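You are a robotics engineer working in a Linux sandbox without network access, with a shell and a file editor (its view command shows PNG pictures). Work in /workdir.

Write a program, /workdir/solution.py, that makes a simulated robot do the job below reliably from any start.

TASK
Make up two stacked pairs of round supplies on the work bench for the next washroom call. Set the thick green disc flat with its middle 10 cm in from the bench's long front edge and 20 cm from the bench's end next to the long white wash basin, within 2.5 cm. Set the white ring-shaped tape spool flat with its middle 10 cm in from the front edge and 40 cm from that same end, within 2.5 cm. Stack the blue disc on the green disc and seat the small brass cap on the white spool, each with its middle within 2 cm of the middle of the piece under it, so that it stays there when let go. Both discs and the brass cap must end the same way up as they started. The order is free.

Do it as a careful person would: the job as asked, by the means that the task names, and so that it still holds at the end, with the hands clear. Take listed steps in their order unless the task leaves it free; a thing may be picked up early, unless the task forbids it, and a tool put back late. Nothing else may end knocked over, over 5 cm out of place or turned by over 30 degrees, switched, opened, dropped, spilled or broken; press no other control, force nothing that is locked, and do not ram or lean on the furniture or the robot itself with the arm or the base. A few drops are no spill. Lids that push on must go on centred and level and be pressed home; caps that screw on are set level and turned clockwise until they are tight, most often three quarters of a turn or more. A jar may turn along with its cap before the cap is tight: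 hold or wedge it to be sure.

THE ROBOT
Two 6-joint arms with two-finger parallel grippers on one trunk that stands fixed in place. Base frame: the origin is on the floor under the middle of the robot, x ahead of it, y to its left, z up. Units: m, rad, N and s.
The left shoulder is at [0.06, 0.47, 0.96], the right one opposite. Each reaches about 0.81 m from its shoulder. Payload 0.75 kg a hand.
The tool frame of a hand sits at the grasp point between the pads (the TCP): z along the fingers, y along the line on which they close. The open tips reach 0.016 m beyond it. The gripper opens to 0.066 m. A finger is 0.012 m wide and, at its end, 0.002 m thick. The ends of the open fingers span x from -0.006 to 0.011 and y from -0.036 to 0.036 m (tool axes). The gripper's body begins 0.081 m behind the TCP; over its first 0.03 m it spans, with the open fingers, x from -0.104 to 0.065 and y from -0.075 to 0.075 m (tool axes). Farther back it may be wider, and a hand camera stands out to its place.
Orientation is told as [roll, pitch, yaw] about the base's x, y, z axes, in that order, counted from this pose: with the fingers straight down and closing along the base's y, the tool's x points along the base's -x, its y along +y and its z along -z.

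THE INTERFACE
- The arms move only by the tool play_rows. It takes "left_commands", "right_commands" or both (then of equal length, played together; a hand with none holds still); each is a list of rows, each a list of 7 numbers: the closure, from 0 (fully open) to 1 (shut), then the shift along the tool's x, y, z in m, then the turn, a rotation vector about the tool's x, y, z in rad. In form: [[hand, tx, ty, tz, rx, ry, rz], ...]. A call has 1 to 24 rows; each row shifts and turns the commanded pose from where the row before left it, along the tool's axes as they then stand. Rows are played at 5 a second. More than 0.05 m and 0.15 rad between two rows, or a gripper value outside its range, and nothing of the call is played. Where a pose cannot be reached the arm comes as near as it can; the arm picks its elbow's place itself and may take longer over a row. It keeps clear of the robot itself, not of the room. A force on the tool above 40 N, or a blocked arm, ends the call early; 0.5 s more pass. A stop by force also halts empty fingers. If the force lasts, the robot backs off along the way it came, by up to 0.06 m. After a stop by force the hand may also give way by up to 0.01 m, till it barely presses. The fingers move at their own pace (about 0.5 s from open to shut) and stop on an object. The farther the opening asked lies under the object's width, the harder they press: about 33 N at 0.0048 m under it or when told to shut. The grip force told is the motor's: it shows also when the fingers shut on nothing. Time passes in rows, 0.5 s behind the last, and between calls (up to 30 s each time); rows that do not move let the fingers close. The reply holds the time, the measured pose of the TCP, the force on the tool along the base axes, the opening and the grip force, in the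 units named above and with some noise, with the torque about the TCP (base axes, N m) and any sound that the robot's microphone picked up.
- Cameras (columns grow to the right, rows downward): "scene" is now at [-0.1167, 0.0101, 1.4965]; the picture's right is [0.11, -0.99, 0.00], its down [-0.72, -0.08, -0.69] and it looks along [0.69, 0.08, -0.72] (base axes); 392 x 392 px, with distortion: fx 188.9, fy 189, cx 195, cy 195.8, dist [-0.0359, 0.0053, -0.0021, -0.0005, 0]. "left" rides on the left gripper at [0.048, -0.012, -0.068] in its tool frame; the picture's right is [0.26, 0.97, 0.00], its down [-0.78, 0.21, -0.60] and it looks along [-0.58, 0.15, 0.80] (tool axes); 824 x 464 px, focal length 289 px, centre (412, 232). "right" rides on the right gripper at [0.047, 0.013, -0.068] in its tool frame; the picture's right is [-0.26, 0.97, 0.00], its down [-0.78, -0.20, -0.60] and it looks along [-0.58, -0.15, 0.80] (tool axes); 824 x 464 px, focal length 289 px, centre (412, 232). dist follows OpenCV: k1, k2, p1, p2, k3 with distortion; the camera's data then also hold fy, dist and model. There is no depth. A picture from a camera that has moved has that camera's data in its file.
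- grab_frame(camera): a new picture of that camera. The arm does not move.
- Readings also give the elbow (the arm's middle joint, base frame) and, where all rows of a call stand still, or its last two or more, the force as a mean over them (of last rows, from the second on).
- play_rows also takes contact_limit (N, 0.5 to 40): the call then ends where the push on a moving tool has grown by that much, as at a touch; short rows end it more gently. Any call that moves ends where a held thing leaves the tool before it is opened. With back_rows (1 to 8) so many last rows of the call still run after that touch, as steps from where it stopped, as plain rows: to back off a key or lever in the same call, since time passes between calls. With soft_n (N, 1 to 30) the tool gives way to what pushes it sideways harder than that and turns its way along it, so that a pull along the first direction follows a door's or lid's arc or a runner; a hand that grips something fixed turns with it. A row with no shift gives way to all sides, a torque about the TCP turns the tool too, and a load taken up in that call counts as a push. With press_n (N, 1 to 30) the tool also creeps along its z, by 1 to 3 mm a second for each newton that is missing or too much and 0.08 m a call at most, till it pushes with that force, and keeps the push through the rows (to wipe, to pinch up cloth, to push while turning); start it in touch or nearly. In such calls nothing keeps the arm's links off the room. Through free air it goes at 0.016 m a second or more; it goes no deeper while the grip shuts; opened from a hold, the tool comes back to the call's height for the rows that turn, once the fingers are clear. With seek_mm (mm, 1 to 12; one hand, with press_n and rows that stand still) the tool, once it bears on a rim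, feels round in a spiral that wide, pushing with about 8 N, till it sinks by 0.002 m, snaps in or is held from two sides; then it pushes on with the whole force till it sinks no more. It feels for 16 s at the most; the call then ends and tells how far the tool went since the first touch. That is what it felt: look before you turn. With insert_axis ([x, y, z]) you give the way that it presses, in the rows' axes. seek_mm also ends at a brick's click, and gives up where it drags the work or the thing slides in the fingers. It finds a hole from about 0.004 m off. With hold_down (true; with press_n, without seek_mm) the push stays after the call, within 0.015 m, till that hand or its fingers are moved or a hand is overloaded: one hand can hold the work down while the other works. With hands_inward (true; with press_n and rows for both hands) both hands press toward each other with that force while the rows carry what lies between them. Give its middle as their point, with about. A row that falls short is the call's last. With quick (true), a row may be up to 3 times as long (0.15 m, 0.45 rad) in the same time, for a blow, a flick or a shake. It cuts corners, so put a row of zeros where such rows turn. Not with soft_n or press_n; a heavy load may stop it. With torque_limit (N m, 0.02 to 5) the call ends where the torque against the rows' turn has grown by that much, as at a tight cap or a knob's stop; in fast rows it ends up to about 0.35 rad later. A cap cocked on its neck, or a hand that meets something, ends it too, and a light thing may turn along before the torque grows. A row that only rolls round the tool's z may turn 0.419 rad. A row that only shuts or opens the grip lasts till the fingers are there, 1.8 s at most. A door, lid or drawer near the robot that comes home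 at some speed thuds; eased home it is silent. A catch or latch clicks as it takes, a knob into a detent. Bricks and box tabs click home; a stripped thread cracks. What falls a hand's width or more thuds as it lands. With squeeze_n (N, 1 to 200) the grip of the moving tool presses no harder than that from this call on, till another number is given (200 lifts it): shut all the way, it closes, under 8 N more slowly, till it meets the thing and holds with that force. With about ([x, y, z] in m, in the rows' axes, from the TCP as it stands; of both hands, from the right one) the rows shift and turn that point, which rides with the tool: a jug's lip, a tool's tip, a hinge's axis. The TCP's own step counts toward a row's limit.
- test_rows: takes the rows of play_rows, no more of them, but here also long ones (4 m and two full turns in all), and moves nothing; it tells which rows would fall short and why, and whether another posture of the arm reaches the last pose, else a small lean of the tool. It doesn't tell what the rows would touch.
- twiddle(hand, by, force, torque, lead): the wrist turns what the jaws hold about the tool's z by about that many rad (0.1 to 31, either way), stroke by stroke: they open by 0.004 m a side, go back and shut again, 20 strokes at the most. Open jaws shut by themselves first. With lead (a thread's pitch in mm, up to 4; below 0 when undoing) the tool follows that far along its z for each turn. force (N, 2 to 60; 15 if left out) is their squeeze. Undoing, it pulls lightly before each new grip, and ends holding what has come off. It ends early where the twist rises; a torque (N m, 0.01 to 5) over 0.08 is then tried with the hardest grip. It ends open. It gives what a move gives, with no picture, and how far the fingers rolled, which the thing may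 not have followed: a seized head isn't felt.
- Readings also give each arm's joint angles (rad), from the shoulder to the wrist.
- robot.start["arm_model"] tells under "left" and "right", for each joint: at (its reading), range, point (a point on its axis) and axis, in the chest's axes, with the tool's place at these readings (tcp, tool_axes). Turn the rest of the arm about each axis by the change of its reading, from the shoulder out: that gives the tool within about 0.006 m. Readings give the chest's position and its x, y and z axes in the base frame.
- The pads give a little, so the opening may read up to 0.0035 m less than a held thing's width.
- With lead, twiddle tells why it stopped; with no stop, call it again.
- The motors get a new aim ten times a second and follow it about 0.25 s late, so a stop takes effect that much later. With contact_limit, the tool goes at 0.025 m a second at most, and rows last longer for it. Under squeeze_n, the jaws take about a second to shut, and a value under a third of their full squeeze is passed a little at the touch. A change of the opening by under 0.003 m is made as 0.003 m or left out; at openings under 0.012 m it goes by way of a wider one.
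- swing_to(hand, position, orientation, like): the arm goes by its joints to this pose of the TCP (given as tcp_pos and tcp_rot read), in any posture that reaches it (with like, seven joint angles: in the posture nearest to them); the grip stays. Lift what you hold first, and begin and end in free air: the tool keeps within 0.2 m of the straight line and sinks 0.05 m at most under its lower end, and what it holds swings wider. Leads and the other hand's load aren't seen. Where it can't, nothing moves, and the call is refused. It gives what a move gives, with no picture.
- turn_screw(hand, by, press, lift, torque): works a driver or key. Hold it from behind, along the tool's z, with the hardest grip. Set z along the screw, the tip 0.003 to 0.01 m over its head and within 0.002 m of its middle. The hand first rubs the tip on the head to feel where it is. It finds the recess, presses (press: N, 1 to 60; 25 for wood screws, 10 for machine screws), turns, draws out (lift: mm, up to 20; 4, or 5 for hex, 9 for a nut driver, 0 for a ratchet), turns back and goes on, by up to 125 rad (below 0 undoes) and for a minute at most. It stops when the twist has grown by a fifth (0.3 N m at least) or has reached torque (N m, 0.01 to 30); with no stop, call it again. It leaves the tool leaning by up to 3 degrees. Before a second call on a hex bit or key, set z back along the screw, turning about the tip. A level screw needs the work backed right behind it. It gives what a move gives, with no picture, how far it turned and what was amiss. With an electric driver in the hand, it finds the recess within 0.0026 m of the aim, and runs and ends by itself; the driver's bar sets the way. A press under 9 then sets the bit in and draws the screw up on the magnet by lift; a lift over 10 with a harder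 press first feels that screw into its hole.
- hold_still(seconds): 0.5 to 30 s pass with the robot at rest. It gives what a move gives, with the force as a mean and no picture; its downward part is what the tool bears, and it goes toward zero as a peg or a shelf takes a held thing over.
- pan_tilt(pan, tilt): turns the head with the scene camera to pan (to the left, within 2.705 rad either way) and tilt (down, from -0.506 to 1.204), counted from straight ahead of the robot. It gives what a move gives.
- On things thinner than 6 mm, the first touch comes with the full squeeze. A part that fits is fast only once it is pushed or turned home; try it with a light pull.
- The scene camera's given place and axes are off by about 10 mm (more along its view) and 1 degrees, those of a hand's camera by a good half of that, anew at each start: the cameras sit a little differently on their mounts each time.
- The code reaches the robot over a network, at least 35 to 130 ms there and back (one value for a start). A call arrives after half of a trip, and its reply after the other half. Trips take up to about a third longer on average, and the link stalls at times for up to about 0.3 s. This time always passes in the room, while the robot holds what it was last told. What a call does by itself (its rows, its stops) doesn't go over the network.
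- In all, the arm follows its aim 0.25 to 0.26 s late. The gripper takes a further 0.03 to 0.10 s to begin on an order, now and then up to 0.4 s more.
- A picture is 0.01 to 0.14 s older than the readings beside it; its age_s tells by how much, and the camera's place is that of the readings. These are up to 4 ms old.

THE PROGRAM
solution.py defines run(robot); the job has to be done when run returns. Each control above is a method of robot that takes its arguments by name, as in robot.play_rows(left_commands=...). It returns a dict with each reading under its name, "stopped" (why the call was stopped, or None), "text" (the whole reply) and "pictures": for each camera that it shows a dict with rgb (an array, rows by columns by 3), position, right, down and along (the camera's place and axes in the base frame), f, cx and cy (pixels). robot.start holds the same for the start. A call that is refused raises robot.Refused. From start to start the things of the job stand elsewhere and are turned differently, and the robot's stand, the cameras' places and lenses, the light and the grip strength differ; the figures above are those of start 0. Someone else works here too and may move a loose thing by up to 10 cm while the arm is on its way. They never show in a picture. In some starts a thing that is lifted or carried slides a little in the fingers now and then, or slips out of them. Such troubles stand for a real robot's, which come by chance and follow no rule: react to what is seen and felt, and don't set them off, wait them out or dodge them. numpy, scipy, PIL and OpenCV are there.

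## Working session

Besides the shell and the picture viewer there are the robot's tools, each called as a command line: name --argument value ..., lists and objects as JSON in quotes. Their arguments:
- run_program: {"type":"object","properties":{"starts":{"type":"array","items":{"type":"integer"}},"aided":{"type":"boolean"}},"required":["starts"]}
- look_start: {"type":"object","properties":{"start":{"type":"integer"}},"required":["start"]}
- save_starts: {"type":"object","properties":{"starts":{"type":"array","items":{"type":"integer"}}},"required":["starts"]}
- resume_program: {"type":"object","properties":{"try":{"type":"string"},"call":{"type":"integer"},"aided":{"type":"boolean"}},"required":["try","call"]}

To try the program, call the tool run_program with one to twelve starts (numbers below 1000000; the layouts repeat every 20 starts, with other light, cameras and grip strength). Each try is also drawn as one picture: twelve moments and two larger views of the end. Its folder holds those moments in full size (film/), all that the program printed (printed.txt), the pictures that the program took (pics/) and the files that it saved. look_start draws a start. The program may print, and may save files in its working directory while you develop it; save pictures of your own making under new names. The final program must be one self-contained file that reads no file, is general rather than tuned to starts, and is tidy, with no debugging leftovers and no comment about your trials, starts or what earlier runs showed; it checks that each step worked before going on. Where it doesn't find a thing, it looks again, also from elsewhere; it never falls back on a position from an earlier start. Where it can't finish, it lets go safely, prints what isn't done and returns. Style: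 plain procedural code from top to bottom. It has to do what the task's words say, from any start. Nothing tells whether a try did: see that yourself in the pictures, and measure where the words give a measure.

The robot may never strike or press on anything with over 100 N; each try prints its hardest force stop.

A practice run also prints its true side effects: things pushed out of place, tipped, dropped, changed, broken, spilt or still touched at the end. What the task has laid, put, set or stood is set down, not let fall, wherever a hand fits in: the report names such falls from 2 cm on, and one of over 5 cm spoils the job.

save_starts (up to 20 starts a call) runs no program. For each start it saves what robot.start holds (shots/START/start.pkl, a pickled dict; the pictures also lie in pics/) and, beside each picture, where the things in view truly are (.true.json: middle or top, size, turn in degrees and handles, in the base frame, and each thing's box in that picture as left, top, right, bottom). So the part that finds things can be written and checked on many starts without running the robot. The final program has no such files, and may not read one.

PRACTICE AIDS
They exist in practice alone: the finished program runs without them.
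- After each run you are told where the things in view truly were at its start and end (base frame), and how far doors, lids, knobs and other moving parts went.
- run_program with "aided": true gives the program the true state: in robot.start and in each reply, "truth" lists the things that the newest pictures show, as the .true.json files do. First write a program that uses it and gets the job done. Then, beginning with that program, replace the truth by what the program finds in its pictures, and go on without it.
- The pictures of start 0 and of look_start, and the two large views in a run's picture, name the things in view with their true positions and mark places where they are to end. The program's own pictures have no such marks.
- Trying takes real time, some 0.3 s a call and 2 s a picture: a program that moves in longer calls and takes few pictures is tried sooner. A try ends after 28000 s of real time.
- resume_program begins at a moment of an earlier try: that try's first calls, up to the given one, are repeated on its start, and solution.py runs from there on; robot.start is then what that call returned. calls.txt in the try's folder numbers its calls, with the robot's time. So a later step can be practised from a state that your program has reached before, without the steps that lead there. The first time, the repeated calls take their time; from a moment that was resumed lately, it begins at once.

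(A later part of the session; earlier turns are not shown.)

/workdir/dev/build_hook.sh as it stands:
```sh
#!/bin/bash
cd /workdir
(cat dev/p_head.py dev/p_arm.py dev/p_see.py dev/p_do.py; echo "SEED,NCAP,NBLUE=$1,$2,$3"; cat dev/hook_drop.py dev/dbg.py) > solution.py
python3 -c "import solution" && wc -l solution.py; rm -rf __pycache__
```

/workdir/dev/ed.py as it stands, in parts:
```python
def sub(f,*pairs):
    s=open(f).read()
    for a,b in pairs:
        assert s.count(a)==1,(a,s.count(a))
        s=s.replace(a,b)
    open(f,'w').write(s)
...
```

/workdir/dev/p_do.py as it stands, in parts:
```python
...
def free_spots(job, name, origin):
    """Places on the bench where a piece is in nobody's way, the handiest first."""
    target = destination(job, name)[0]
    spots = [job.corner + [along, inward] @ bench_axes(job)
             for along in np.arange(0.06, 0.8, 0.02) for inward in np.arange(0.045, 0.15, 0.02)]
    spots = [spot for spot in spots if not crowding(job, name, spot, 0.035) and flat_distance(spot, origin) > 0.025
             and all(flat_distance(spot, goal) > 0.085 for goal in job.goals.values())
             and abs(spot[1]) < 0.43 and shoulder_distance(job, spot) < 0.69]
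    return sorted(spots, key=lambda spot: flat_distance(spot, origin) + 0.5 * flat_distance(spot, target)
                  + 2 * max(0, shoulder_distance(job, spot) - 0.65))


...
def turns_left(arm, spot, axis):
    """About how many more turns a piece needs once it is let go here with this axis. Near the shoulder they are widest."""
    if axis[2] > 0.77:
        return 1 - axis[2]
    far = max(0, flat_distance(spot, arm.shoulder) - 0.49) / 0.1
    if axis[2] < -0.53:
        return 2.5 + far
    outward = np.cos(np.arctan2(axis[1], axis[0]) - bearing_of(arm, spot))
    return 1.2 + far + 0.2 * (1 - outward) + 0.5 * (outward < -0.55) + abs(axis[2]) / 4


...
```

```bash
cd /workdir; cat -n dev/p_do.py | sed -n 290,560p; cat dev/hook_drop.py; cat dev/dbg.py; cat dev/an23.py
```

```text
   290	    """Grip a piece. False if it turns out to stand elsewhere, so that the plan has to be made again."""
   291	    arm, name = plan.arm, plan.name
   292	    make_room(job, arm)
   293	    pose = grasp_pose(name, plan.origin, plan.tilt, plan.yaw_up)
   294	    move(job, arm, hover(pose))
   295	    set_opening(job, arm, open_width(name))
   296	    for up, back in ((0.012, 0.018), (0, 0)):
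   297	        place = sighting(look(job, arm), name)
   298	        if flat_distance(place, plan.origin) > 0.012:
   299	            move(job, arm, hover(pose))
   300	            return False
   301	        pose = grasp_pose(name, place, plan.tilt, plan.yaw_up)
   302	        move(job, arm, raised(pose, up, back), tolerance=0.003, step=0.01)
   303	    for _ in range(3):
   304	        view = look(job, arm)
   305	        place = sighting(view, name)
   306	        pose = grasp_pose(name, place, plan.tilt, plan.yaw_up)
   307	        nearest = within_reach(arm, as_read(arm, pose))[0]
   308	        if np.linalg.norm(nearest - view.tcp) < 0.0035:
   309	            break
   310	        if flat_distance(nearest, view.tcp) > 0.012:
   311	            raise Trouble(f"the {PIECES[name].label} is not between the fingers")
   312	        move(job, arm, pose, tolerance=0.002, step=0.01)
   313	    arm.level = place[2] - sum(PIECES[other].height for other in job.places if name in lying_on(job, other))
   314	    grip(job, arm, name, view.tool.T @ (place - view.tcp))
   315	    return True
   316	
   317	
   318	def holding_pose(arm, place, tilt, yaw):
   319	    """The tool's pose that brings the held piece to this place."""
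   320	    axes = tool_axes(tilt, yaw)
   321	    return place - axes @ arm.held_at, axes
   322	
   323	
   324	def carry_height(job, arm, origin, target):
   325	    """How high the held piece has to go: low, but over all that stands along its way."""
   326	    way = np.linspace(origin, target, 30)
   327	    near = {other for point in way for other in crowding(job, arm.held, point, 0.03)}
   328	    tops = [job.places[other][2] + PIECES[other].height + 0.012 for other in near]
   329	    return max([arm.level + 0.02] + tops)
   330	
   331	
   332	def carry(job, plan):
   333	    """Lift the held piece a little, and bring it over its target."""
   334	    arm = plan.arm
   335	    origin = tcp_of(job, arm) + tool_axes(plan.tilt, plan.yaw_up) @ arm.held_at
   336	    height = carry_height(job, arm, origin, plan.target)
   337	    lifted = raised(holding_pose(arm, origin, plan.tilt, plan.yaw_up), 0.75 * (height - origin[2]), 0.3 * (height - origin[2]))
   338	    move(job, arm, lifted, tolerance=0.005, step=0.01)
   339	    move(job, arm, holding_pose(arm, np.r_[plan.target[:2], height], plan.tilt, plan.yaw_down), tolerance=0.006, step=0.015)
   340	
   341	
   342	def aim_held(job, plan):
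   343	    """See how the held piece sits in the hand now, and where exactly it is to go."""
   344	    arm = plan.arm
   345	    view = look(job, arm)
   346	    if arm.held in view.found:
   347	        arm.held_at = view.tool.T @ (view.found[arm.held].place - view.tcp)
   348	    if plan.support:
   349	        if not shows_colour(view, plan.support, job.places[plan.support]):
   350	            sighting(view, plan.support)
   351	        top = job.places[plan.support] + UP * PIECES[plan.support].height
   352	        if flat_distance(top, plan.target) > 0.015:
   353	            raise Trouble(f"the {PIECES[plan.support].label} has been moved")
   354	        plan.target = top
   355	    else:
   356	        plan.target = np.r_[plan.target[:2], arm.level]
   357	    if set(crowding(job, arm.held, plan.target, 0.005)) - {plan.support}:
   358	        raise Trouble(f"the place for the {PIECES[arm.held].label} is taken")
   359	    return plan.target - view.tcp - view.tool @ arm.held_at
   360	
   361	
   362	def touch_down(job, arm, gap):
   363	    """Lower the held piece by the gap under it, and on till it bears."""
   364	    for depth in [gap + 0.004] + [0.005] * 3:
   365	        position, axes = read_pose(job.reading, arm.hand)
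   366	        move_once(job, arm, (position - depth * UP, axes), 0.005, trim=False, in_free_air=False)
   367	        if position[2] - tcp_of(job, arm)[2] < depth - 0.003:
   368	            break
   369	    relax(job, arm)
   370	
   371	
   372	def let_go(job, arm):
   373	    """Open the fingers and draw the hand back up."""
   374	    name, arm.held = arm.held, None
   375	    set_opening(job, arm, open_width(name))
   376	    position, axes = read_pose(job.reading, arm.hand)
   377	    pose = position, arm.twist @ axes
   378	    move(job, arm, raised(pose, 0.02, 0.01), step=0.01)
   379	    move(job, arm, hover(pose), step=0.015)
   380	    set_opening(job, arm, FULL_OPENING)
   381	
   382	
   383	def put_down(job, plan):
   384	    """Centre the held piece just over its target, set it down and see that it stays there."""
   385	    arm, name = plan.arm, plan.name
   386	    way = aim_held(job, plan)
   387	    for _ in range(3):
   388	        move(job, arm, holding_pose(arm, plan.target + 0.006 * UP, plan.tilt, plan.yaw_down), tolerance=0.002, step=0.01)
   389	        way = aim_held(job, plan)
   390	        if np.hypot(*way[:2]) < (0.0025 if plan.support else 0.005):
   391	            break
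   392	    touch_down(job, arm, max(0.0, -way[2]))
   393	    job.last_seen[name] = plan.target
   394	    let_go(job, arm)
   395	    if flat_distance(sighting(look(job, arm), name), plan.target) < 0.008 and plan.final:
   396	        job.set_down.add(name)
   397	
   398	
   399	def carry_aside(job, arm):
   400	    """Bring the held piece to a free spot and set it down there."""
   401	    axes = arm.twist @ read_pose(job.reading, arm.hand)[1]
   402	    tilt, yaw = np.arccos(-axes[2, 2]), np.arctan2(axes[1, 2], axes[0, 2])
   403	    for spot in free_spots(job, arm.held, tcp_of(job, arm) + axes @ arm.held_at):
   404	        cost, yaw_down = best_yaw(arm, arm.held, spot, tilt, job.places)
   405	        if cost < 6:
   406	            plan = SimpleNamespace(arm=arm, name=arm.held, target=spot, tilt=tilt, yaw_up=yaw, yaw_down=yaw_down,
   407	                                   support=None, final=False)
   408	            carry(job, plan)
   409	            put_down(job, plan)
   410	            return
   411	
   412	
   413	def free_hands(job):
   414	    """Set down what a hand still holds, on a free spot if it can get there, and bring the open hands to rest."""
   415	    for arm in job.arms.values():
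   416	        if arm.held:
   417	            try:
   418	                carry_aside(job, arm)
   419	            except Trouble as trouble:
   420	                print(f"Note: {trouble}.")
   421	        if arm.held:
   422	            touch_down(job, arm, max(0.0, tcp_of(job, arm)[2] - arm.level - 0.02))
   423	            job.last_seen[arm.held], arm.held = np.r_[tcp_of(job, arm)[:2], arm.level], None
   424	        if not arm.resting:
   425	            set_opening(job, arm, max(opening_of(job, arm) + 0.022, 0.042))
   426	            unwind(job, arm)
   427	
   428	
   429	def examine(job, arm, name):
   430	    """Look at a piece from three sides. Its axis if it has tipped, else None."""
   431	    place = job.last_seen[name]
   432	    job.places.pop(name, None)
   433	    make_room(job, arm)
   434	    views = []
   435	    for tilt, swerve in ((0.7, 0.6), (0.4, 0), (0.7, -0.6)):
   436	        move(job, arm, hover(grasp_pose(name, place, tilt, bearing_of(arm, place) + swerve)))
   437	        views.append(look(job, arm))
   438	    if all(name in view.found and view.found[name].score > 0.8 for view in views):
   439	        return None
   440	    fits = find_tipped(job, views, name)
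   441	    if len(fits) < 2:
   442	        return None
   443	    job.places[name] = job.last_seen[name] = np.mean([fit.middle for fit in fits], axis=0) - UP * PIECES[name].height / 2
   444	    job.doubts[name] = 0.004
   445	    axis = sum(fit.axes[:, 2] for fit in fits)
   446	    axis /= np.linalg.norm(axis)
   447	    return axis if axis[2] < 0.96 else None
   448	
   449	
   450	def nearest_arm(job, place):
   451	    return min(job.arms.values(), key=lambda arm: flat_distance(place, arm.shoulder))
   452	
   453	
   454	def turn_over(job, arm, name, axis, plan):
   455	    """Pinch a tipped piece, turn it with the hand and set it down on a free spot."""
   456	    place, (position, axes) = job.places[name], plan.grasp
   457	    move(job, arm, hover(plan.grasp))
   458	    set_opening(job, arm, open_width(name))
   459	    for up, back in ((0.012, 0.018), (0, 0)):
   460	        follow_tipped(job, take_view(job, arm), name, axis)
   461	        grasp = position + job.places[name] - place, axes
   462	        move(job, arm, raised(grasp, up, back), tolerance=0.0025, step=0.01)
   463	    grip(job, arm, name, axes.T @ (place - position))
   464	    height = carry_height(job, arm, place, plan.spot) + 0.003
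   465	    move(job, arm, raised(grasp, max(0.01, height - place[2])), tolerance=0.005, step=0.01)
   466	    move(job, arm, raised(plan.release, height - arm.level), tolerance=0.005, step=0.015)
   467	    move(job, arm, raised(plan.release, 0.008), tolerance=0.003, step=0.01)
   468	    touch_down(job, arm, 0.008)
   469	    job.last_seen[name] = plan.spot
   470	    let_go(job, arm)
   471	
   472	
   473	def set_upright(job, name):
   474	    """See whether a piece has tipped, and turn it back if so, in as many goes as it takes."""
   475	    job.handled = name
   476	    for _ in range(5):
   477	        arm = nearest_arm(job, job.last_seen[name])
   478	        axis = examine(job, arm, name)
   479	        if axis is None:
   480	            return
   481	        print(f"Note: the {PIECES[name].label} has tipped.")
   482	        plan = plan_righting(job, arm, name, axis)
   483	        if plan:
   484	            turn_over(job, arm, name, axis, plan)
   485	        elif arm is nearest_arm(job, job.last_seen[name]):
   486	            break
   487	    raise Trouble(f"the {PIECES[name].label} is not upright")
   488	
   489	
   490	def carry_all(job):
   491	    """Carry piece after piece as long as there is a plan. Tells how many plans were taken up."""
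   492	    for count in range(20):
   493	        plan = next_plan(job)
   494	        if plan is None:
   495	            break
   496	        job.handled = plan.name
   497	        if pick_up(job, plan):
   498	            carry(job, plan)
   499	            put_down(job, plan)
   500	            job.asides[plan.name] += not plan.final
   501	    return count
   502	
   503	
   504	def inspect(job, lower, upper):
   505	    """Look at a stack afresh from close by."""
   506	    del job.places[lower]
   507	    job.handled = upper
   508	    if examine(job, nearest_arm(job, job.last_seen[upper]), upper) is not None or not stacked(job, lower, upper):
   509	        raise Trouble(f"the {PIECES[upper].label} is not to be seen on the {PIECES[lower].label}")
   510	
   511	
   512	def left_over(job):
   513	    return [piece.label for name, piece in PIECES.items() if not (job.goals and finished(job, name))]
   514	
   515	
   516	def work(job):
   517	    """Do the job, and start again from a survey when a step fails, till all is in place or nothing more can be done."""
   518	    for _ in range(12):
   519	        try:
   520	            free_hands(job)
   521	            survey(job)
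   522	            for name in PIECES:
   523	                if name in job.last_seen and (name == job.handled or name not in job.places):
   524	                    set_upright(job, name)
   525	            carried = carry_all(job)
   526	            if left_over(job) and not carried:
   527	                return
   528	            if not left_over(job):
   529	                for lower, upper, _ in STACKS:
   530	                    inspect(job, lower, upper)
   531	            if not left_over(job):
   532	                return
   533	        except (Trouble, job.robot.Refused) as trouble:
   534	            print(f"Note: {trouble}.")
   535	
   536	
   537	def run(robot):
   538	    job = SimpleNamespace(
   539	        robot=robot, reading=robot.start, arms={hand: describe_arm(robot.start, hand) for hand in HANDS},
   540	        places={}, doubts={}, last_seen={}, front_points=[], end_points=[], corner=None, along=None, goals={},
   541	        asides=dict.fromkeys(PIECES, 0), set_down=set(), handled=None)
   542	    try:
   543	        work(job)
   544	        free_hands(job)
   545	    except (Trouble, robot.Refused) as trouble:
   546	        print(f"Stopped: {trouble}.")
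   547	    print(f"Not in place: {', '.join(left_over(job))}." if left_over(job) else "Both stacks are in place.")

# ---- test hook: let the upper piece fall near its support a few times
_put_down=put_down;_rng=[];_drops={'cap':NCAP,'blue':NBLUE}
STACKS=STACKS if NBLUE and NCAP else STACKS[1:] if NCAP else STACKS[:1]
def left_over(job): return [n for s in STACKS for n in s[:2] if not (job.goals and finished(job,n))]
def stacked(job,lower,upper,_s=stacked): return _drops[upper]==0 and _s(job,lower,upper)
def put_down(job,plan):
    if plan.support and _drops[plan.name]>0:
        _drops[plan.name]-=1;arm=plan.arm
        if not _rng: _rng.append(np.random.default_rng(SEED+int(1e4*abs(job.robot.start['left_tcp_pos'][0]))))
        g=_rng[0]
        r=g.uniform(*((0.021,0.028) if g.uniform()<.65 else (0.001,0.005))) if plan.name=='cap' else g.uniform(.027,.036)
        off=r*heading(g.uniform(0,6.28))
        axes=tool_axes(plan.tilt,plan.yaw_down)
        if r<.01: axes=turn(0.45*heading(plan.yaw_down+np.pi/2+g.uniform(-1.5,1.5))*(1 if plan.tilt>.6 else -1))@axes
        move(job,arm,(plan.target+off+UP*0.014-axes@arm.held_at,axes),tolerance=0.005,step=0.01)
        print('DROP',plan.name,off*1e3)
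        set_opening(job,arm,FULL_OPENING);check_grip(job,arm)
    _put_down(job,plan)
def survey(job,_survey=survey):
    global VIEWPOINTS
    if job.corner is not None: VIEWPOINTS=VIEWPOINTS[:2]
    _survey(job)


# ---- debugging wrappers
import pickle, traceback
np.set_printoptions(precision=1,suppress=True,linewidth=220)
NM={'rim block':'green','cistern tablet':'blue','thread tape spool':'spool','brass stop end':'cap'}
LOG=[];OUT=[]
def say(*a): OUT.append(' '.join(str(x) for x in a))
def _wrap():
    g=globals();o={k:g[k] for k in('move_once','look','next_plan','relax','set_opening','run','measure_bench','find_tipped','plan_righting')}
    def move_once(job,arm,target,step,trim,in_free_air=True):
        h=arm.hand;q0=joints_of(job,arm,read_pose(job.reading,h));p0=tcp_of(job,arm)
        st=o['move_once'](job,arm,target,step,trim,in_free_air);q=joints_of(job,arm,read_pose(job.reading,h))
        if q[2]<.75: say('      dq',(q-q0)[[1,2,4]]*1e3,'lag',(q-joints_of(job,arm,arm.aim))[[1,2,4]]*1e3,'rise',arm.lag_rising[[1,2,4]]*1e3,'fall',arm.lag_falling[[1,2,4]]*1e3)
        say('  %5.1f move'%job.reading['clock'],h[0],target[0]*1e3,'trim' if trim else '' if in_free_air else 'TOUCH %s'%((tcp_of(job,arm)-p0)*1e3),'err',(tcp_of(job,arm)-target[0])*1e3,'elb %.2f j4 %.1f j5 %.2f'%tuple(job.reading[h+'_joint angles'][3:6]),'F',job.reading[h+'_wrist_force'],'op',job.reading[h+'_opening'],'' if st else 'STOP '+(job.reading['stopped'] or 'short')[:70],job.reading.get('sound') or '')
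        return st
    def relax(job,arm):
        b=tcp_of(job,arm);o['relax'](job,arm);say('        relax',(tcp_of(job,arm)-b)*1e3,job.reading[arm.hand+'_wrist_force'],job.reading['stopped'] or '')
    def set_opening(job,arm,w):
        b=tcp_of(job,arm);o['set_opening'](job,arm,w);say('        opening',round(w,4),opening_of(job,arm),job.reading[arm.hand+'_grasp_force'],(tcp_of(job,arm)-b)*1e3,job.reading['stopped'] or '')
    def look(job,arm):
        gf=job.robot.grab_frame;box={}
        class R:
            def grab_frame(s,camera): box['r']=gf(camera=camera);return box['r']
        real=job.robot;job.robot=R()
        pre=pickle.dumps((arm,job.reading,job.places,job.doubts,job.last_seen,job.corner,job.along))
        try: v=o['look'](job,arm)
        finally: job.robot=real
        T={NM[t['name']]:np.r_[t['centre'][:2],t['foot_top_z'][0]] for t in box['r'].get('truth',[]) if t['name'] in NM}
        TT={NM[t['name']]:t for t in box['r'].get('truth',[]) if t['name'] in NM}
        LOG.append(dict(pre=pre,p=v.picture,T=T,TT=TT))
        s=''.join(' TILT %s %s %s'%(n,t['tilt'],t['centre']) for n,t in TT.items() if t['tilt']>3)
        for n,f in v.found.items(): s+=' |%s %s%s %.2f d%.0f'%(n,np.round(f.place*1e3).astype(int),np.round((f.place-T[n])*1e3).astype(int) if n in T else '',f.score,f.doubt*1e3)
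        if arm.held in v.found: s+=' held_at %s'%(v.tool.T@(v.found[arm.held].place-v.tcp)*1e3)
        say('        LOOK',len(LOG)-1,arm.hand[0],'tw',np.degrees(turn_vector(arm.twist)),'eye %.2f'%arm.eye_match,s)
        return v
    def measure_bench(job,arm,view):
        o['measure_bench'](job,arm,view);say('        bench',np.array(job.front_points).reshape(-1,3)[:,0]*1e3,np.array(job.end_points).reshape(-1,3)[:,1]*1e3,{k:v*1e3 for k,v in job.goals.items()})
    def next_plan(job):
        p=o['next_plan'](job)
        say('PLAN',p and (p.name,p.arm.hand,p.origin*1e3,p.target*1e3,p.support,'tilt %.0f yaw %.0f %.0f cost %.1f'%(*np.degrees([p.tilt,p.yaw_up,p.yaw_down]),p.cost)))
        return p
    def find_tipped(job,views,name):
        import time;t=time.process_time();r=o['find_tipped'](job,views,name)
        say('TIPPED?',name,r and r[0].middle*1e3,['%.0f/%.0f %.2f'%(np.degrees(np.arccos(f.axes[2,2])),np.degrees(np.arctan2(f.axes[1,2],f.axes[0,2])),f.score) for f in r],'%.1fs'%(time.process_time()-t),'truth',[(l['TT'][name]['centre'],l['TT'][name]['tilt'],l['TT'][name]['yaw']) for l in LOG[-3:] if name in l['TT']][-1:])
        return r
    def plan_righting(job,arm,name,axis):
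        p=o['plan_righting'](job,arm,name,axis)
        ty=lambda a:'tilt %.0f yaw %.0f'%(np.degrees(np.arctan2(-a[2,0],-a[2,2])),np.degrees(np.arctan2(-a[0,1],a[1,1])))
        say('RIGHTING',p and (arm.hand,'up',ty(p.grasp[1]),'down',ty(p.release[1]),p.spot*1e3,'cost %.1f'%p.cost,'lean after %.0f'%np.degrees(np.arccos((p.release[1]@p.grasp[1].T@axis)[2]))))
        return p
    def run(robot):
        try: o['run'](robot)
        finally:
            open('trace.txt','w').write('\n'.join(OUT)+'\n');pickle.dump(LOG,open('log.pkl','wb'))
    import builtins
    def pr(*a): say('PRINT',*a);builtins.print(*a)
    g.update(move_once=move_once,look=look,next_plan=next_plan,relax=relax,set_opening=set_opening,run=run,measure_bench=measure_bench,find_tipped=find_tipped,plan_righting=plan_righting,print=pr)
_wrap()
# kinematic trial of the righting planner
import sys,pickle,time
sys.path.insert(0,'/workdir/dev')
import numpy as np,lib
from types import SimpleNamespace
from multiprocessing import Pool
G=lib.load(('p_head','p_arm','p_see','p_do'));S=SimpleNamespace(**G)
arms={}
for L in pickle.load(open('runs/018_start16/log.pkl','rb')):
    arm=pickle.loads(L['pre'])[0];arms[arm.hand]=arm
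def trial(seed):
    g=np.random.default_rng(seed);end=g.choice([-.26,-.31,-.36])
    for a in arms.values(): a.level=.86;a.twist=S.turn(g.normal(0,.03,3))
    corner=np.array([.5+g.normal(.003,.003),end,.86])
    goals={'green':corner+[.1,.2,0],'spool':corner+[.1,.4,0]}
    places=dict(goals);places['blue']=goals['green']+[0,0,.022] if g.uniform()<.6 else np.array([.555,end+.285,.86])
    while 1:
        p=goals['spool']+g.uniform(.036,.1)*S.heading(g.uniform(0,6.28))
        if all(S.flat_distance(p,q)>.036 for q in places.values()): break
    places['cap']=p;lean=np.radians(96 if g.uniform()<.75 else 179);az=g.uniform(0,6.28)
    job=SimpleNamespace(arms=arms,places=places,corner=corner,along=np.array([0,1.,0]),goals=goals,set_down=set(),last_seen={})
    out=['%d %s'%(seed,np.round(p[:2]*1e3))]
    for k in range(7):
        axis=S.heading(az)*np.sin(lean)+S.UP*np.cos(lean);arm=S.nearest_arm(job,places['cap'])
        t=time.time();pl=S.plan_righting(job,arm,'cap',axis)
        if pl is None: return 99,out+['none d=%.2f'%S.flat_distance(places['cap'],arm.shoulder)]
        a=pl.release[1]@pl.grasp[1].T@axis;l=np.degrees(np.arccos(a[2]));tl=lambda m:np.degrees(np.arctan2(-m[2,0],-m[2,2]))
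        out.append('%s %.0f>%.0f t%.0f>%.0f c%.0f %s'%(arm.hand[0],np.degrees(lean),l,tl(pl.grasp[1]),tl(pl.release[1]),pl.cost,np.round(pl.spot[:2]*1e3)))
        if l<45: return k+1,out
        lean=np.radians(96 if l<133 else 179);az=np.arctan2(a[1],a[0])+g.normal(0,.15);places['cap']=pl.spot+[*g.normal(0,.007,2),0]
    return 50,out
if __name__=='__main__':
    with Pool(2) as p: R=p.map(trial,range(int(sys.argv[1])))
    print(np.unique([r[0] for r in R],return_counts=True))
    for n,o in R[:14]+[r for r in R[14:] if r[0]>3]: print(n,' | '.join(o))
```

```bash
cd /workdir; cat > /tmp/e4.py <<'EOF'
import sys; sys.path.insert(0,'/workdir/dev')
from ed import *
sub('dev/p_do.py',
 ("        return 1 - axis[2]\n","        return 4 * (1 - axis[2])\n"),
 ("0.5 * (outward < -0.55) + abs(axis[2]) / 4","0.5 * (outward < -0.55) + 2 * axis[2] ** 2"),
 ("np.arange(0.06, 0.8, 0.02)","np.arange(0.08, 0.8, 0.02)"),
)
EOF
cat dev/ed.py; python3 /tmp/e4.py; time python3 dev/an23.py 60
```

```text
def sub(f,*pairs):
    s=open(f).read()
    for a,b in pairs:
        assert s.count(a)==1,(a,s.count(a))
        s=s.replace(a,b)
    open(f,'w').write(s)
def between(f,a,b,new):
    s=open(f).read();i=s.index(a);j=s.index(b,i) if b else len(s)
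    open(f,'w').write(s[:i]+new+s[j:])
(array([ 1,  2, 99]), array([13, 45,  2]))
2 0 [644. -48.] | r 96>95 t45>5 c23 [ 551. -280.] | r 96>26 t-15>55 c10 [ 551. -260.]
2 1 [605.  52.] | l 96>86 t35>25 c35 [550. 410.] | l 96>26 t55>-15 c10 [550. 370.]
1 2 [533.  10.] | l 96>26 t55>-15 c10 [550. 400.]
1 3 [569.  67.] | l 96>36 t45>-15 c11 [547. 420.]
99 4 [661.  -1.] | none d=0.76
1 5 [543. -42.] | r 96>39 t55>-5 c14 [ 546. -280.]
2 6 [698.  95.] | l 179>111 t55>-15 c29 [552. 410.] | l 96>26 t55>-15 c10 [552. 390.]
1 7 [586. 102.] | l 96>26 t55>-15 c10 [552. 400.]
2 8 [609. 107.] | l 96>96 t35>35 c16 [551. 420.] | l 96>26 t-15>55 c10 [571. 400.]
2 9 [540.  96.] | l 96>86 t25>35 c15 [549. 410.] | l 96>36 t-5>55 c10 [569. 390.]
1 10 [650. -47.] | r 96>39 t55>-15 c28 [ 551. -280.]
1 11 [551. 196.] | l 96>30 t55>-15 c12 [548. 420.]
2 12 [690.  92.] | l 96>93 t55>-5 c18 [544. 390.] | l 96>26 t-15>55 c9 [564. 410.]
2 13 [581. 136.] | l 179>110 t55>-15 c22 [548. 420.] | l 96>26 t55>-15 c8 [548. 380.]
99 44 [672.  19.] | none d=0.76
real	1m4.541s
user	2m2.186s
sys	0m0.813s
```

```bash
cd /workdir; grep -h "^PLAN" runs/*/trace.txt | grep -o "tilt [0-9]*" | sort | uniq -c; grep -l "tilt 60" runs/*/trace.txt; grep -H "^PLAN.*tilt \(55\|60\)" runs/*/trace.txt | cut -c1-200
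```

```text
      4 tilt 20
     59 tilt 25
     96 tilt 30
    108 tilt 35
     51 tilt 40
      9 tilt 45
     14 tilt 50
      3 tilt 55
runs/013_start10/trace.txt
runs/017_start8/trace.txt:PLAN ('blue', 'right', array([660.6,  -5.4, 865.8]), array([555.5, -31.6, 863.5]), None, 'tilt 55 yaw 38 11 cost 12.2')
runs/018_start17/trace.txt:PLAN ('blue', 'left', array([681.1,  20. , 861.4]), array([550.7, -27.9, 865.1]), None, 'tilt 55 yaw -36 -15 cost 13.8')
runs/018_start17/trace.txt:PLAN ('blue', 'left', array([689.8,  24.6, 872.2]), array([550.7, -27.9, 865.1]), None, 'tilt 55 yaw -35 -15 cost 13.7')
```

```bash
cd /workdir; dev/build_hook.sh 1 2 0
```

```text
1367 solution.py
```

```bash
cd /workdir; grep -n -A22 "tilt 60" runs/013_start10/trace.txt | cut -c1-230 | head -70
```

```text
120:PRINT 60 sank 3.3 tip over level 31.5 true tilt 60.2 roll -2.0 [3.6, 2.1, 5.5] {'blue': np.float64(35.6)}
121-  114.2 move r [ 645.8 -166.3  901.5] TOUCH [ 0.4  0.  -2.2] err [0.4 0.  1.8] elb 1.46 F [3.5, 2.3, 6.1] op 0.066  
122-        LOOK 39 r tw [-0.1 -0.4  0.2] eye 0.99  |blue [640 -83 861][ 1 -1  1] 0.89 d3
123:PRINT 60 sank 2.2 tip over level 29.2 true tilt 60.5 roll -2.8 [3.5, 2.3, 6.1] {'blue': np.float64(33.2)}
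124-  116.4 move r [ 646.2 -166.3  899.3] TOUCH [-0.1  0.6 -2. ] err [-0.1  0.6  2. ] elb 1.46 F [3.3, 1.8, 5.4] op 0.066  
125-        LOOK 40 r tw [-0.1 -1.   0.3] eye 0.99  |blue [640 -83 861][ 1 -1  1] 0.88 d3
126-PRINT 60 sank 2.0 tip over level 27.3 true tilt 61.5 roll -3.7 [3.3, 1.8, 5.4] {'blue': np.float64(31.5)}
127-  118.1 move r [ 646.1 -165.7  897.3] TOUCH [ 0.9  0.3 -3.6] err [0.9 0.3 0.4] elb 1.47 F [-0.2, -0.5, 5.0] op 0.066  
128-        LOOK 41 r tw [-0.1 -1.4  0.2] eye 0.99  |blue [640 -83 862][ 1 -1  2] 0.86 d3
129-PRINT 60 sank 3.6 tip over level 24.3 true tilt 62.2 roll -4.7 [-0.2, -0.5, 5.0] {'blue': np.float64(28.1)}
130-  120.0 move r [ 647.  -165.4  893.7] TOUCH [-0.6  0.4 -2.2] err [-0.6  0.4  1.8] elb 1.47 F [3.6, 0.2, 5.6] op 0.066  
131-        LOOK 42 r tw [-0.1 -0.9  0.2] eye 0.99  |blue [640 -83 861][ 1 -1  1] 0.85 d3
132-PRINT 60 sank 2.2 tip over level 21.4 true tilt 62.0 roll -5.5 [3.6, 0.2, 5.6] {'blue': np.float64(25.4)}
133-  121.8 move r [ 646.4 -165.   891.5] TOUCH [-0.5  1.8 -2.1] err [-0.5  1.8  1.9] elb 1.48 F [0.9, 0.6, 3.7] op 0.066  
134-        LOOK 43 r tw [-0.1 -0.6  0.2] eye 0.99  |blue [640 -83 862][ 1 -1  2] 0.78 d3
135-PRINT 60 sank 2.1 tip over level 19.7 true tilt 62.3 roll -6.4 [0.9, 0.6, 3.7] {'blue': np.float64(23.5)}
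136-  123.6 move r [ 645.9 -163.2  889.4] TOUCH [ 0.5  0.4 -1.3] err [0.5 0.4 2.7] elb 1.48 F [2.6, 1.1, 5.6] op 0.066  
137-        LOOK 44 r tw [-0.1 -1.   0.4] eye 0.99  |blue [640 -82 862][1 0 2] 0.71 d3
138-PRINT 60 sank 1.3 tip over level 18.6 true tilt 63.0 roll -7.6 [2.6, 1.1, 5.6] {'blue': np.float64(22.2)}
139-  125.3 move r [ 646.4 -162.8  888.1] TOUCH [-0.3  0.8 -2.6] err [-0.3  0.8  1.4] elb 1.48 F [3.0, 2.4, 5.5] op 0.066  
140-        LOOK 45 r tw [-0.1 -1.5  0.3] eye 0.99  |blue [640 -83 862][ 1 -1  2] 0.75 d3
141-PRINT 60 sank 2.6 tip over level 16.2 true tilt 63.9 roll -8.9 [3.0, 2.4, 5.5] {'blue': np.float64(19.7)}
142-  127.0 move r [ 646.1 -162.   885.5] TOUCH [ 0.2  0.4 -3.7] err [0.2 0.4 0.3] elb 1.48 F [-1.8, 0.5, 5.1] op 0.066  
143-        LOOK 46 r tw [-0.1 -1.2  0.4] eye 0.99  |blue [640 -83 862][ 1 -1  2] 0.75 d3
144-PRINT 60 sank 3.7 tip over level 12.9 true tilt 63.9 roll -9.5 [-1.8, 0.5, 5.1] {'blue': np.float64(16.7)}
145-  128.7 move r [ 646.3 -161.6  881.8] TOUCH [ 0.2  0.3 -2. ] err [0.2 0.3 2. ] elb 1.48 F [2.3, -0.7, 5.7] op 0.066  
```

run_program --starts '[2,10,12,14,15,16,19]' --aided true

```text
start 2: the program ran to its end; ended at 638 s after 312 calls; force stops 0; side effects: none; picture: runs/020_start2/film.png
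truly, at the start (base frame, m): rim block middle [0.653, -0.339, 0.871], turned -1.0 degrees; thread tape spool middle [0.581, 0.205, 0.867], turned 88.0 degrees; cistern tablet middle [0.53, -0.207, 0.869], turned 130.0 degrees; brass stop end middle [0.552, 0.092, 0.869], turned 133.0 degrees
truly, at the end (base frame, m): rim block middle [0.653, -0.339, 0.871], turned -1.0 degrees; thread tape spool middle [0.604, 0.037, 0.867], turned 101.0 degrees; cistern tablet middle [0.53, -0.207, 0.869], turned 130.0 degrees; brass stop end middle [0.603, 0.034, 0.884], turned 69.0 degrees
truly, parts that move: floor cleaner trigger turns from 0 (shut) to 20 (open) degrees: -0 at the start, -0 to -0 on the way, -0 at the end; kitchen scale tare button slides from 0 (shut) to 2 (open) mm: -0 at the start, -0 to -0 on the way, -0 at the end; glass cleaner trigger turns from 0 (shut) to 20 (open) degrees: -0 at the start, -0 to -0 on the way, -0 at the end
DROP cap [ -6.8 -23.5   0. ]
Note: the brass cap slipped out of the left hand.
DROP cap [  9.1 -24.    0. ]
Note: the brass cap slipped out of the left hand.
Note: the brass cap has tipped.
Note: the brass cap has tipped.
Note: the brass cap has tipped.
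Note: the brass cap has tipped.
Note: the brass cap has tipped.
Note: the brass cap is not upright.
Both stacks are in place.

start 10: the program ran to its end; ended at 357 s after 189 calls; force stops 0; side effects: none; picture: runs/020_start10/film.png
truly, at the start (base frame, m): rim block middle [0.629, -0.309, 0.871], turned 49.0 degrees; thread tape spool middle [0.553, 0.171, 0.867], turned -110.0 degrees; cistern tablet middle [0.639, -0.082, 0.869], turned -32.0 degrees; brass stop end middle [0.564, 0.099, 0.869], turned 154.0 degrees
truly, at the end (base frame, m): rim block middle [0.629, -0.309, 0.871], turned 49.0 degrees; thread tape spool middle [0.606, 0.039, 0.867], turned -121.0 degrees; cistern tablet middle [0.639, -0.082, 0.869], turned -32.0 degrees; brass stop end middle [0.606, 0.04, 0.884], turned -128.0 degrees
truly, parts that move: floor cleaner trigger turns from 0 (shut) to 20 (open) degrees: -0 at the start, -0 to -0 on the way, -0 at the end; kitchen scale tare button slides from 0 (shut) to 2 (open) mm: -0 at the start, -0 to -0 on the way, -0 at the end; glass cleaner trigger turns from 0 (shut) to 20 (open) degrees: -0 at the start, -0 to -0 on the way, -0 at the end; scrubber brush turns from 0 (shut) to 360 (open) degrees: 0 at the start, 0 to 0 on the way, 0 at the end; scrubber on-off key slides from 0 (shut) to 4 (open) mm: -0 at the start, -0 to -0 on the way, -0 at the end; dosing pump slides from 0 (shut) to 30 (open) mm: -0 at the start, -0 to -0 on the way, -0 at the end
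DROP cap [-18.  -19.4   0. ]
Note: the brass cap slipped out of the left hand.
DROP cap [-0.6 -2.2  0. ]
Note: the brass cap slipped out of the left hand.
Note: the brass cap has tipped.
Both stacks are in place.

start 12: the program ran to its end; ended at 464 s after 239 calls; force stops 0; side effects: none; picture: runs/020_start12/film.png
truly, at the start (base frame, m): rim block middle [0.533, -0.206, 0.871], turned -1.0 degrees; thread tape spool middle [0.557, 0.353, 0.867], turned 170.0 degrees; cistern tablet middle [0.601, -0.048, 0.869], turned -175.0 degrees; brass stop end middle [0.574, 0.202, 0.869], turned 150.0 degrees
truly, at the end (base frame, m): rim block middle [0.533, -0.206, 0.871], turned -1.0 degrees; thread tape spool middle [0.607, 0.091, 0.867], turned 149.0 degrees; cistern tablet middle [0.601, -0.048, 0.869], turned -175.0 degrees; brass stop end middle [0.61, 0.091, 0.884], turned -153.0 degrees
truly, parts that move: floor cleaner trigger turns from 0 (shut) to 20 (open) degrees: -0 at the start, -0 to -0 on the way, -0 at the end; kitchen scale tare button slides from 0 (shut) to 2 (open) mm: -0 at the start, -0 to -0 on the way, -0 at the end; scrubber brush turns from 0 (shut) to 360 (open) degrees: 0 at the start, 0 to 0 on the way, 0 at the end; scrubber on-off key slides from 0 (shut) to 4 (open) mm: -0 at the start, -0 to -0 on the way, -0 at the end; glass cleaner trigger turns from 0 (shut) to 20 (open) degrees: -0 at the start, -0 to -0 on the way, -0 at the end
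DROP cap [ -7.3 -20.4   0. ]
Note: the brass cap slipped out of the left hand.
Note: the brass cap has tipped.
Note: the fingers missed the brass cap.
Note: the brass cap has tipped.
Note: the brass cap has tipped.
DROP cap [-17.5  20.4   0. ]
Note: the brass cap slipped out of the left hand.
Note: the brass cap slipped out of the left hand.
Both stacks are in place.

start 14: the program ran to its end; ended at 589 s after 288 calls; force stops 0; side effects: none; picture: runs/020_start14/film.png
truly, at the start (base frame, m): rim block middle [0.65, -0.179, 0.871], turned -117.0 degrees; thread tape spool middle [0.543, 0.266, 0.867], turned -92.0 degrees; cistern tablet middle [0.575, -0.022, 0.869], turned 70.0 degrees; brass stop end middle [0.533, 0.189, 0.869], turned 64.0 degrees
truly, at the end (base frame, m): rim block middle [0.65, -0.179, 0.871], turned -117.0 degrees; thread tape spool middle [0.601, 0.083, 0.867], turned -103.0 degrees; cistern tablet middle [0.575, -0.022, 0.869], turned 70.0 degrees; brass stop end middle [0.602, 0.081, 0.884], turned 64.0 degrees
truly, parts that move: kitchen scale tare button slides from 0 (shut) to 2 (open) mm: -0 at the start, -0 to -0 on the way, -0 at the end; floor cleaner trigger turns from 0 (shut) to 20 (open) degrees: -0 at the start, -0 to -0 on the way, -0 at the end; glass cleaner trigger turns from 0 (shut) to 20 (open) degrees: -0 at the start, -0 to -0 on the way, -0 at the end; scrubber brush turns from 0 (shut) to 360 (open) degrees: 0 at the start, 0 to 0 on the way, 0 at the end; scrubber on-off key slides from 0 (shut) to 4 (open) mm: -0 at the start, -0 to -0 on the way, -0 at the end
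DROP cap [-23.9   0.4   0. ]
Note: the brass cap slipped out of the left hand.
Note: the brass cap has tipped.
Note: the brass cap has tipped.
DROP cap [22.5 -9.   0. ]
Note: the brass cap slipped out of the left hand.
Note: the brass cap has tipped.
Note: the brass cap has tipped.
Note: the brass cap has tipped.
Both stacks are in place.

start 15: the program ran to its end; ended at 515 s after 253 calls; force stops 0; side effects: none; picture: runs/020_start15/film.png
truly, at the start (base frame, m): rim block middle [0.558, -0.205, 0.871], turned 71.0 degrees; thread tape spool middle [0.551, 0.333, 0.867], turned -134.0 degrees; cistern tablet middle [0.57, 0.02, 0.869], turned 166.0 degrees; brass stop end middle [0.545, 0.166, 0.869], turned 8.0 degrees
truly, at the end (base frame, m): rim block middle [0.558, -0.205, 0.871], turned 71.0 degrees; thread tape spool middle [0.608, 0.086, 0.867], turned -149.0 degrees; cistern tablet middle [0.57, 0.02, 0.869], turned 166.0 degrees; brass stop end middle [0.606, 0.087, 0.884], turned -30.0 degrees
truly, parts that move: floor cleaner trigger turns from 0 (shut) to 20 (open) degrees: -0 at the start, -0 to -0 on the way, -0 at the end; kitchen scale tare button slides from 0 (shut) to 2 (open) mm: -0 at the start, -0 to -0 on the way, -0 at the end; scrubber on-off key slides from 0 (shut) to 4 (open) mm: -0 at the start, -0 to -0 on the way, -0 at the end; glass cleaner trigger turns from 0 (shut) to 20 (open) degrees: -0 at the start, -0 to -0 on the way, -0 at the end; scrubber brush turns from 0 (shut) to 360 (open) degrees: 0 at the start, 0 to 0 on the way, 0 at the end
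DROP cap [-12.6  20.6   0. ]
Note: the brass cap slipped out of the left hand.
Note: the brass cap has tipped.
DROP cap [-20.8   4.7   0. ]
Note: the brass cap slipped out of the left hand.
Note: the brass cap has tipped.
Note: the brass cap slipped out of the left hand.
Note: the brass cap has tipped.
Note: the brass cap has tipped.
Note: the brass cap slipped out of the left hand.
Note: the brass cap has tipped.
Both stacks are in place.

start 16: the program ran to its end; ended at 263 s after 136 calls; force stops 0; side effects: none; picture: runs/020_start16/film.png
truly, at the start (base frame, m): rim block middle [0.559, -0.25, 0.871], turned 174.0 degrees; thread tape spool middle [0.552, 0.2, 0.867], turned -98.0 degrees; cistern tablet middle [0.531, -0.028, 0.869], turned -109.0 degrees; brass stop end middle [0.556, 0.146, 0.869], turned -52.0 degrees
truly, at the end (base frame, m): rim block middle [0.559, -0.25, 0.871], turned 174.0 degrees; thread tape spool middle [0.606, 0.089, 0.867], turned -106.0 degrees; cistern tablet middle [0.531, -0.028, 0.869], turned -109.0 degrees; brass stop end middle [0.594, 0.093, 0.884], turned -160.0 degrees
truly, parts that move: floor cleaner trigger turns from 0 (shut) to 20 (open) degrees: -0 at the start, -0 to -0 on the way, -0 at the end; kitchen scale tare button slides from 0 (shut) to 2 (open) mm: -0 at the start, -0 to -0 on the way, -0 at the end; glass cleaner trigger turns from 0 (shut) to 20 (open) degrees: -0 at the start, -0 to -0 on the way, -0 at the end; scrubber brush turns from 0 (shut) to 360 (open) degrees: 0 at the start, 0 to 0 on the way, 0 at the end; scrubber on-off key slides from 0 (shut) to 4 (open) mm: -0 at the start, -0 to -0 on the way, -0 at the end
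DROP cap [ 0.8 -1.5  0. ]
Note: the brass cap slipped out of the left hand.
Note: the brass cap has tipped.
DROP cap [1.2 0.1 0. ]
Note: the brass cap slipped out of the left hand.
Both stacks are in place.

start 19: the program ran to its end; ended at 506 s after 246 calls; force stops 0; side effects: none; picture: runs/020_start19/film.png
truly, at the start (base frame, m): rim block middle [0.533, -0.165, 0.871], turned 35.0 degrees; work bench top [0.877, 0.5, 0.86], turned -90.0 degrees; thread tape spool middle [0.535, 0.321, 0.867], turned 113.0 degrees; cistern tablet middle [0.524, -0.062, 0.869], turned 119.0 degrees; brass stop end middle [0.55, 0.21, 0.869], turned 100.0 degrees
truly, at the end (base frame, m): rim block middle [0.533, -0.165, 0.871], turned 35.0 degrees; thread tape spool middle [0.605, 0.088, 0.867], turned 92.0 degrees; cistern tablet middle [0.524, -0.062, 0.869], turned 119.0 degrees; brass stop end middle [0.608, 0.087, 0.884], turned 141.0 degrees
truly, parts that move: floor cleaner trigger turns from 0 (shut) to 20 (open) degrees: -0 at the start, -0 to -0 on the way, -0 at the end; kitchen scale tare button slides from 0 (shut) to 2 (open) mm: -0 at the start, -0 to -0 on the way, -0 at the end; scrubber on-off key slides from 0 (shut) to 4 (open) mm: -0 at the start, -0 to -0 on the way, -0 at the end; glass cleaner trigger turns from 0 (shut) to 20 (open) degrees: -0 at the start, -0 to -0 on the way, -0 at the end; scrubber brush turns from 0 (shut) to 360 (open) degrees: 0 at the start, 0 to 0 on the way, 0 at the end
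DROP cap [  4.6 -23.1   0. ]
Note: the brass cap slipped out of the left hand.
Note: the brass cap has tipped.
Note: the brass cap has tipped.
DROP cap [-1.3 -1.1  0. ]
Note: the brass cap slipped out of the left hand.
Note: the brass cap has tipped.
Note: the brass cap has tipped.
Both stacks are in place.
```

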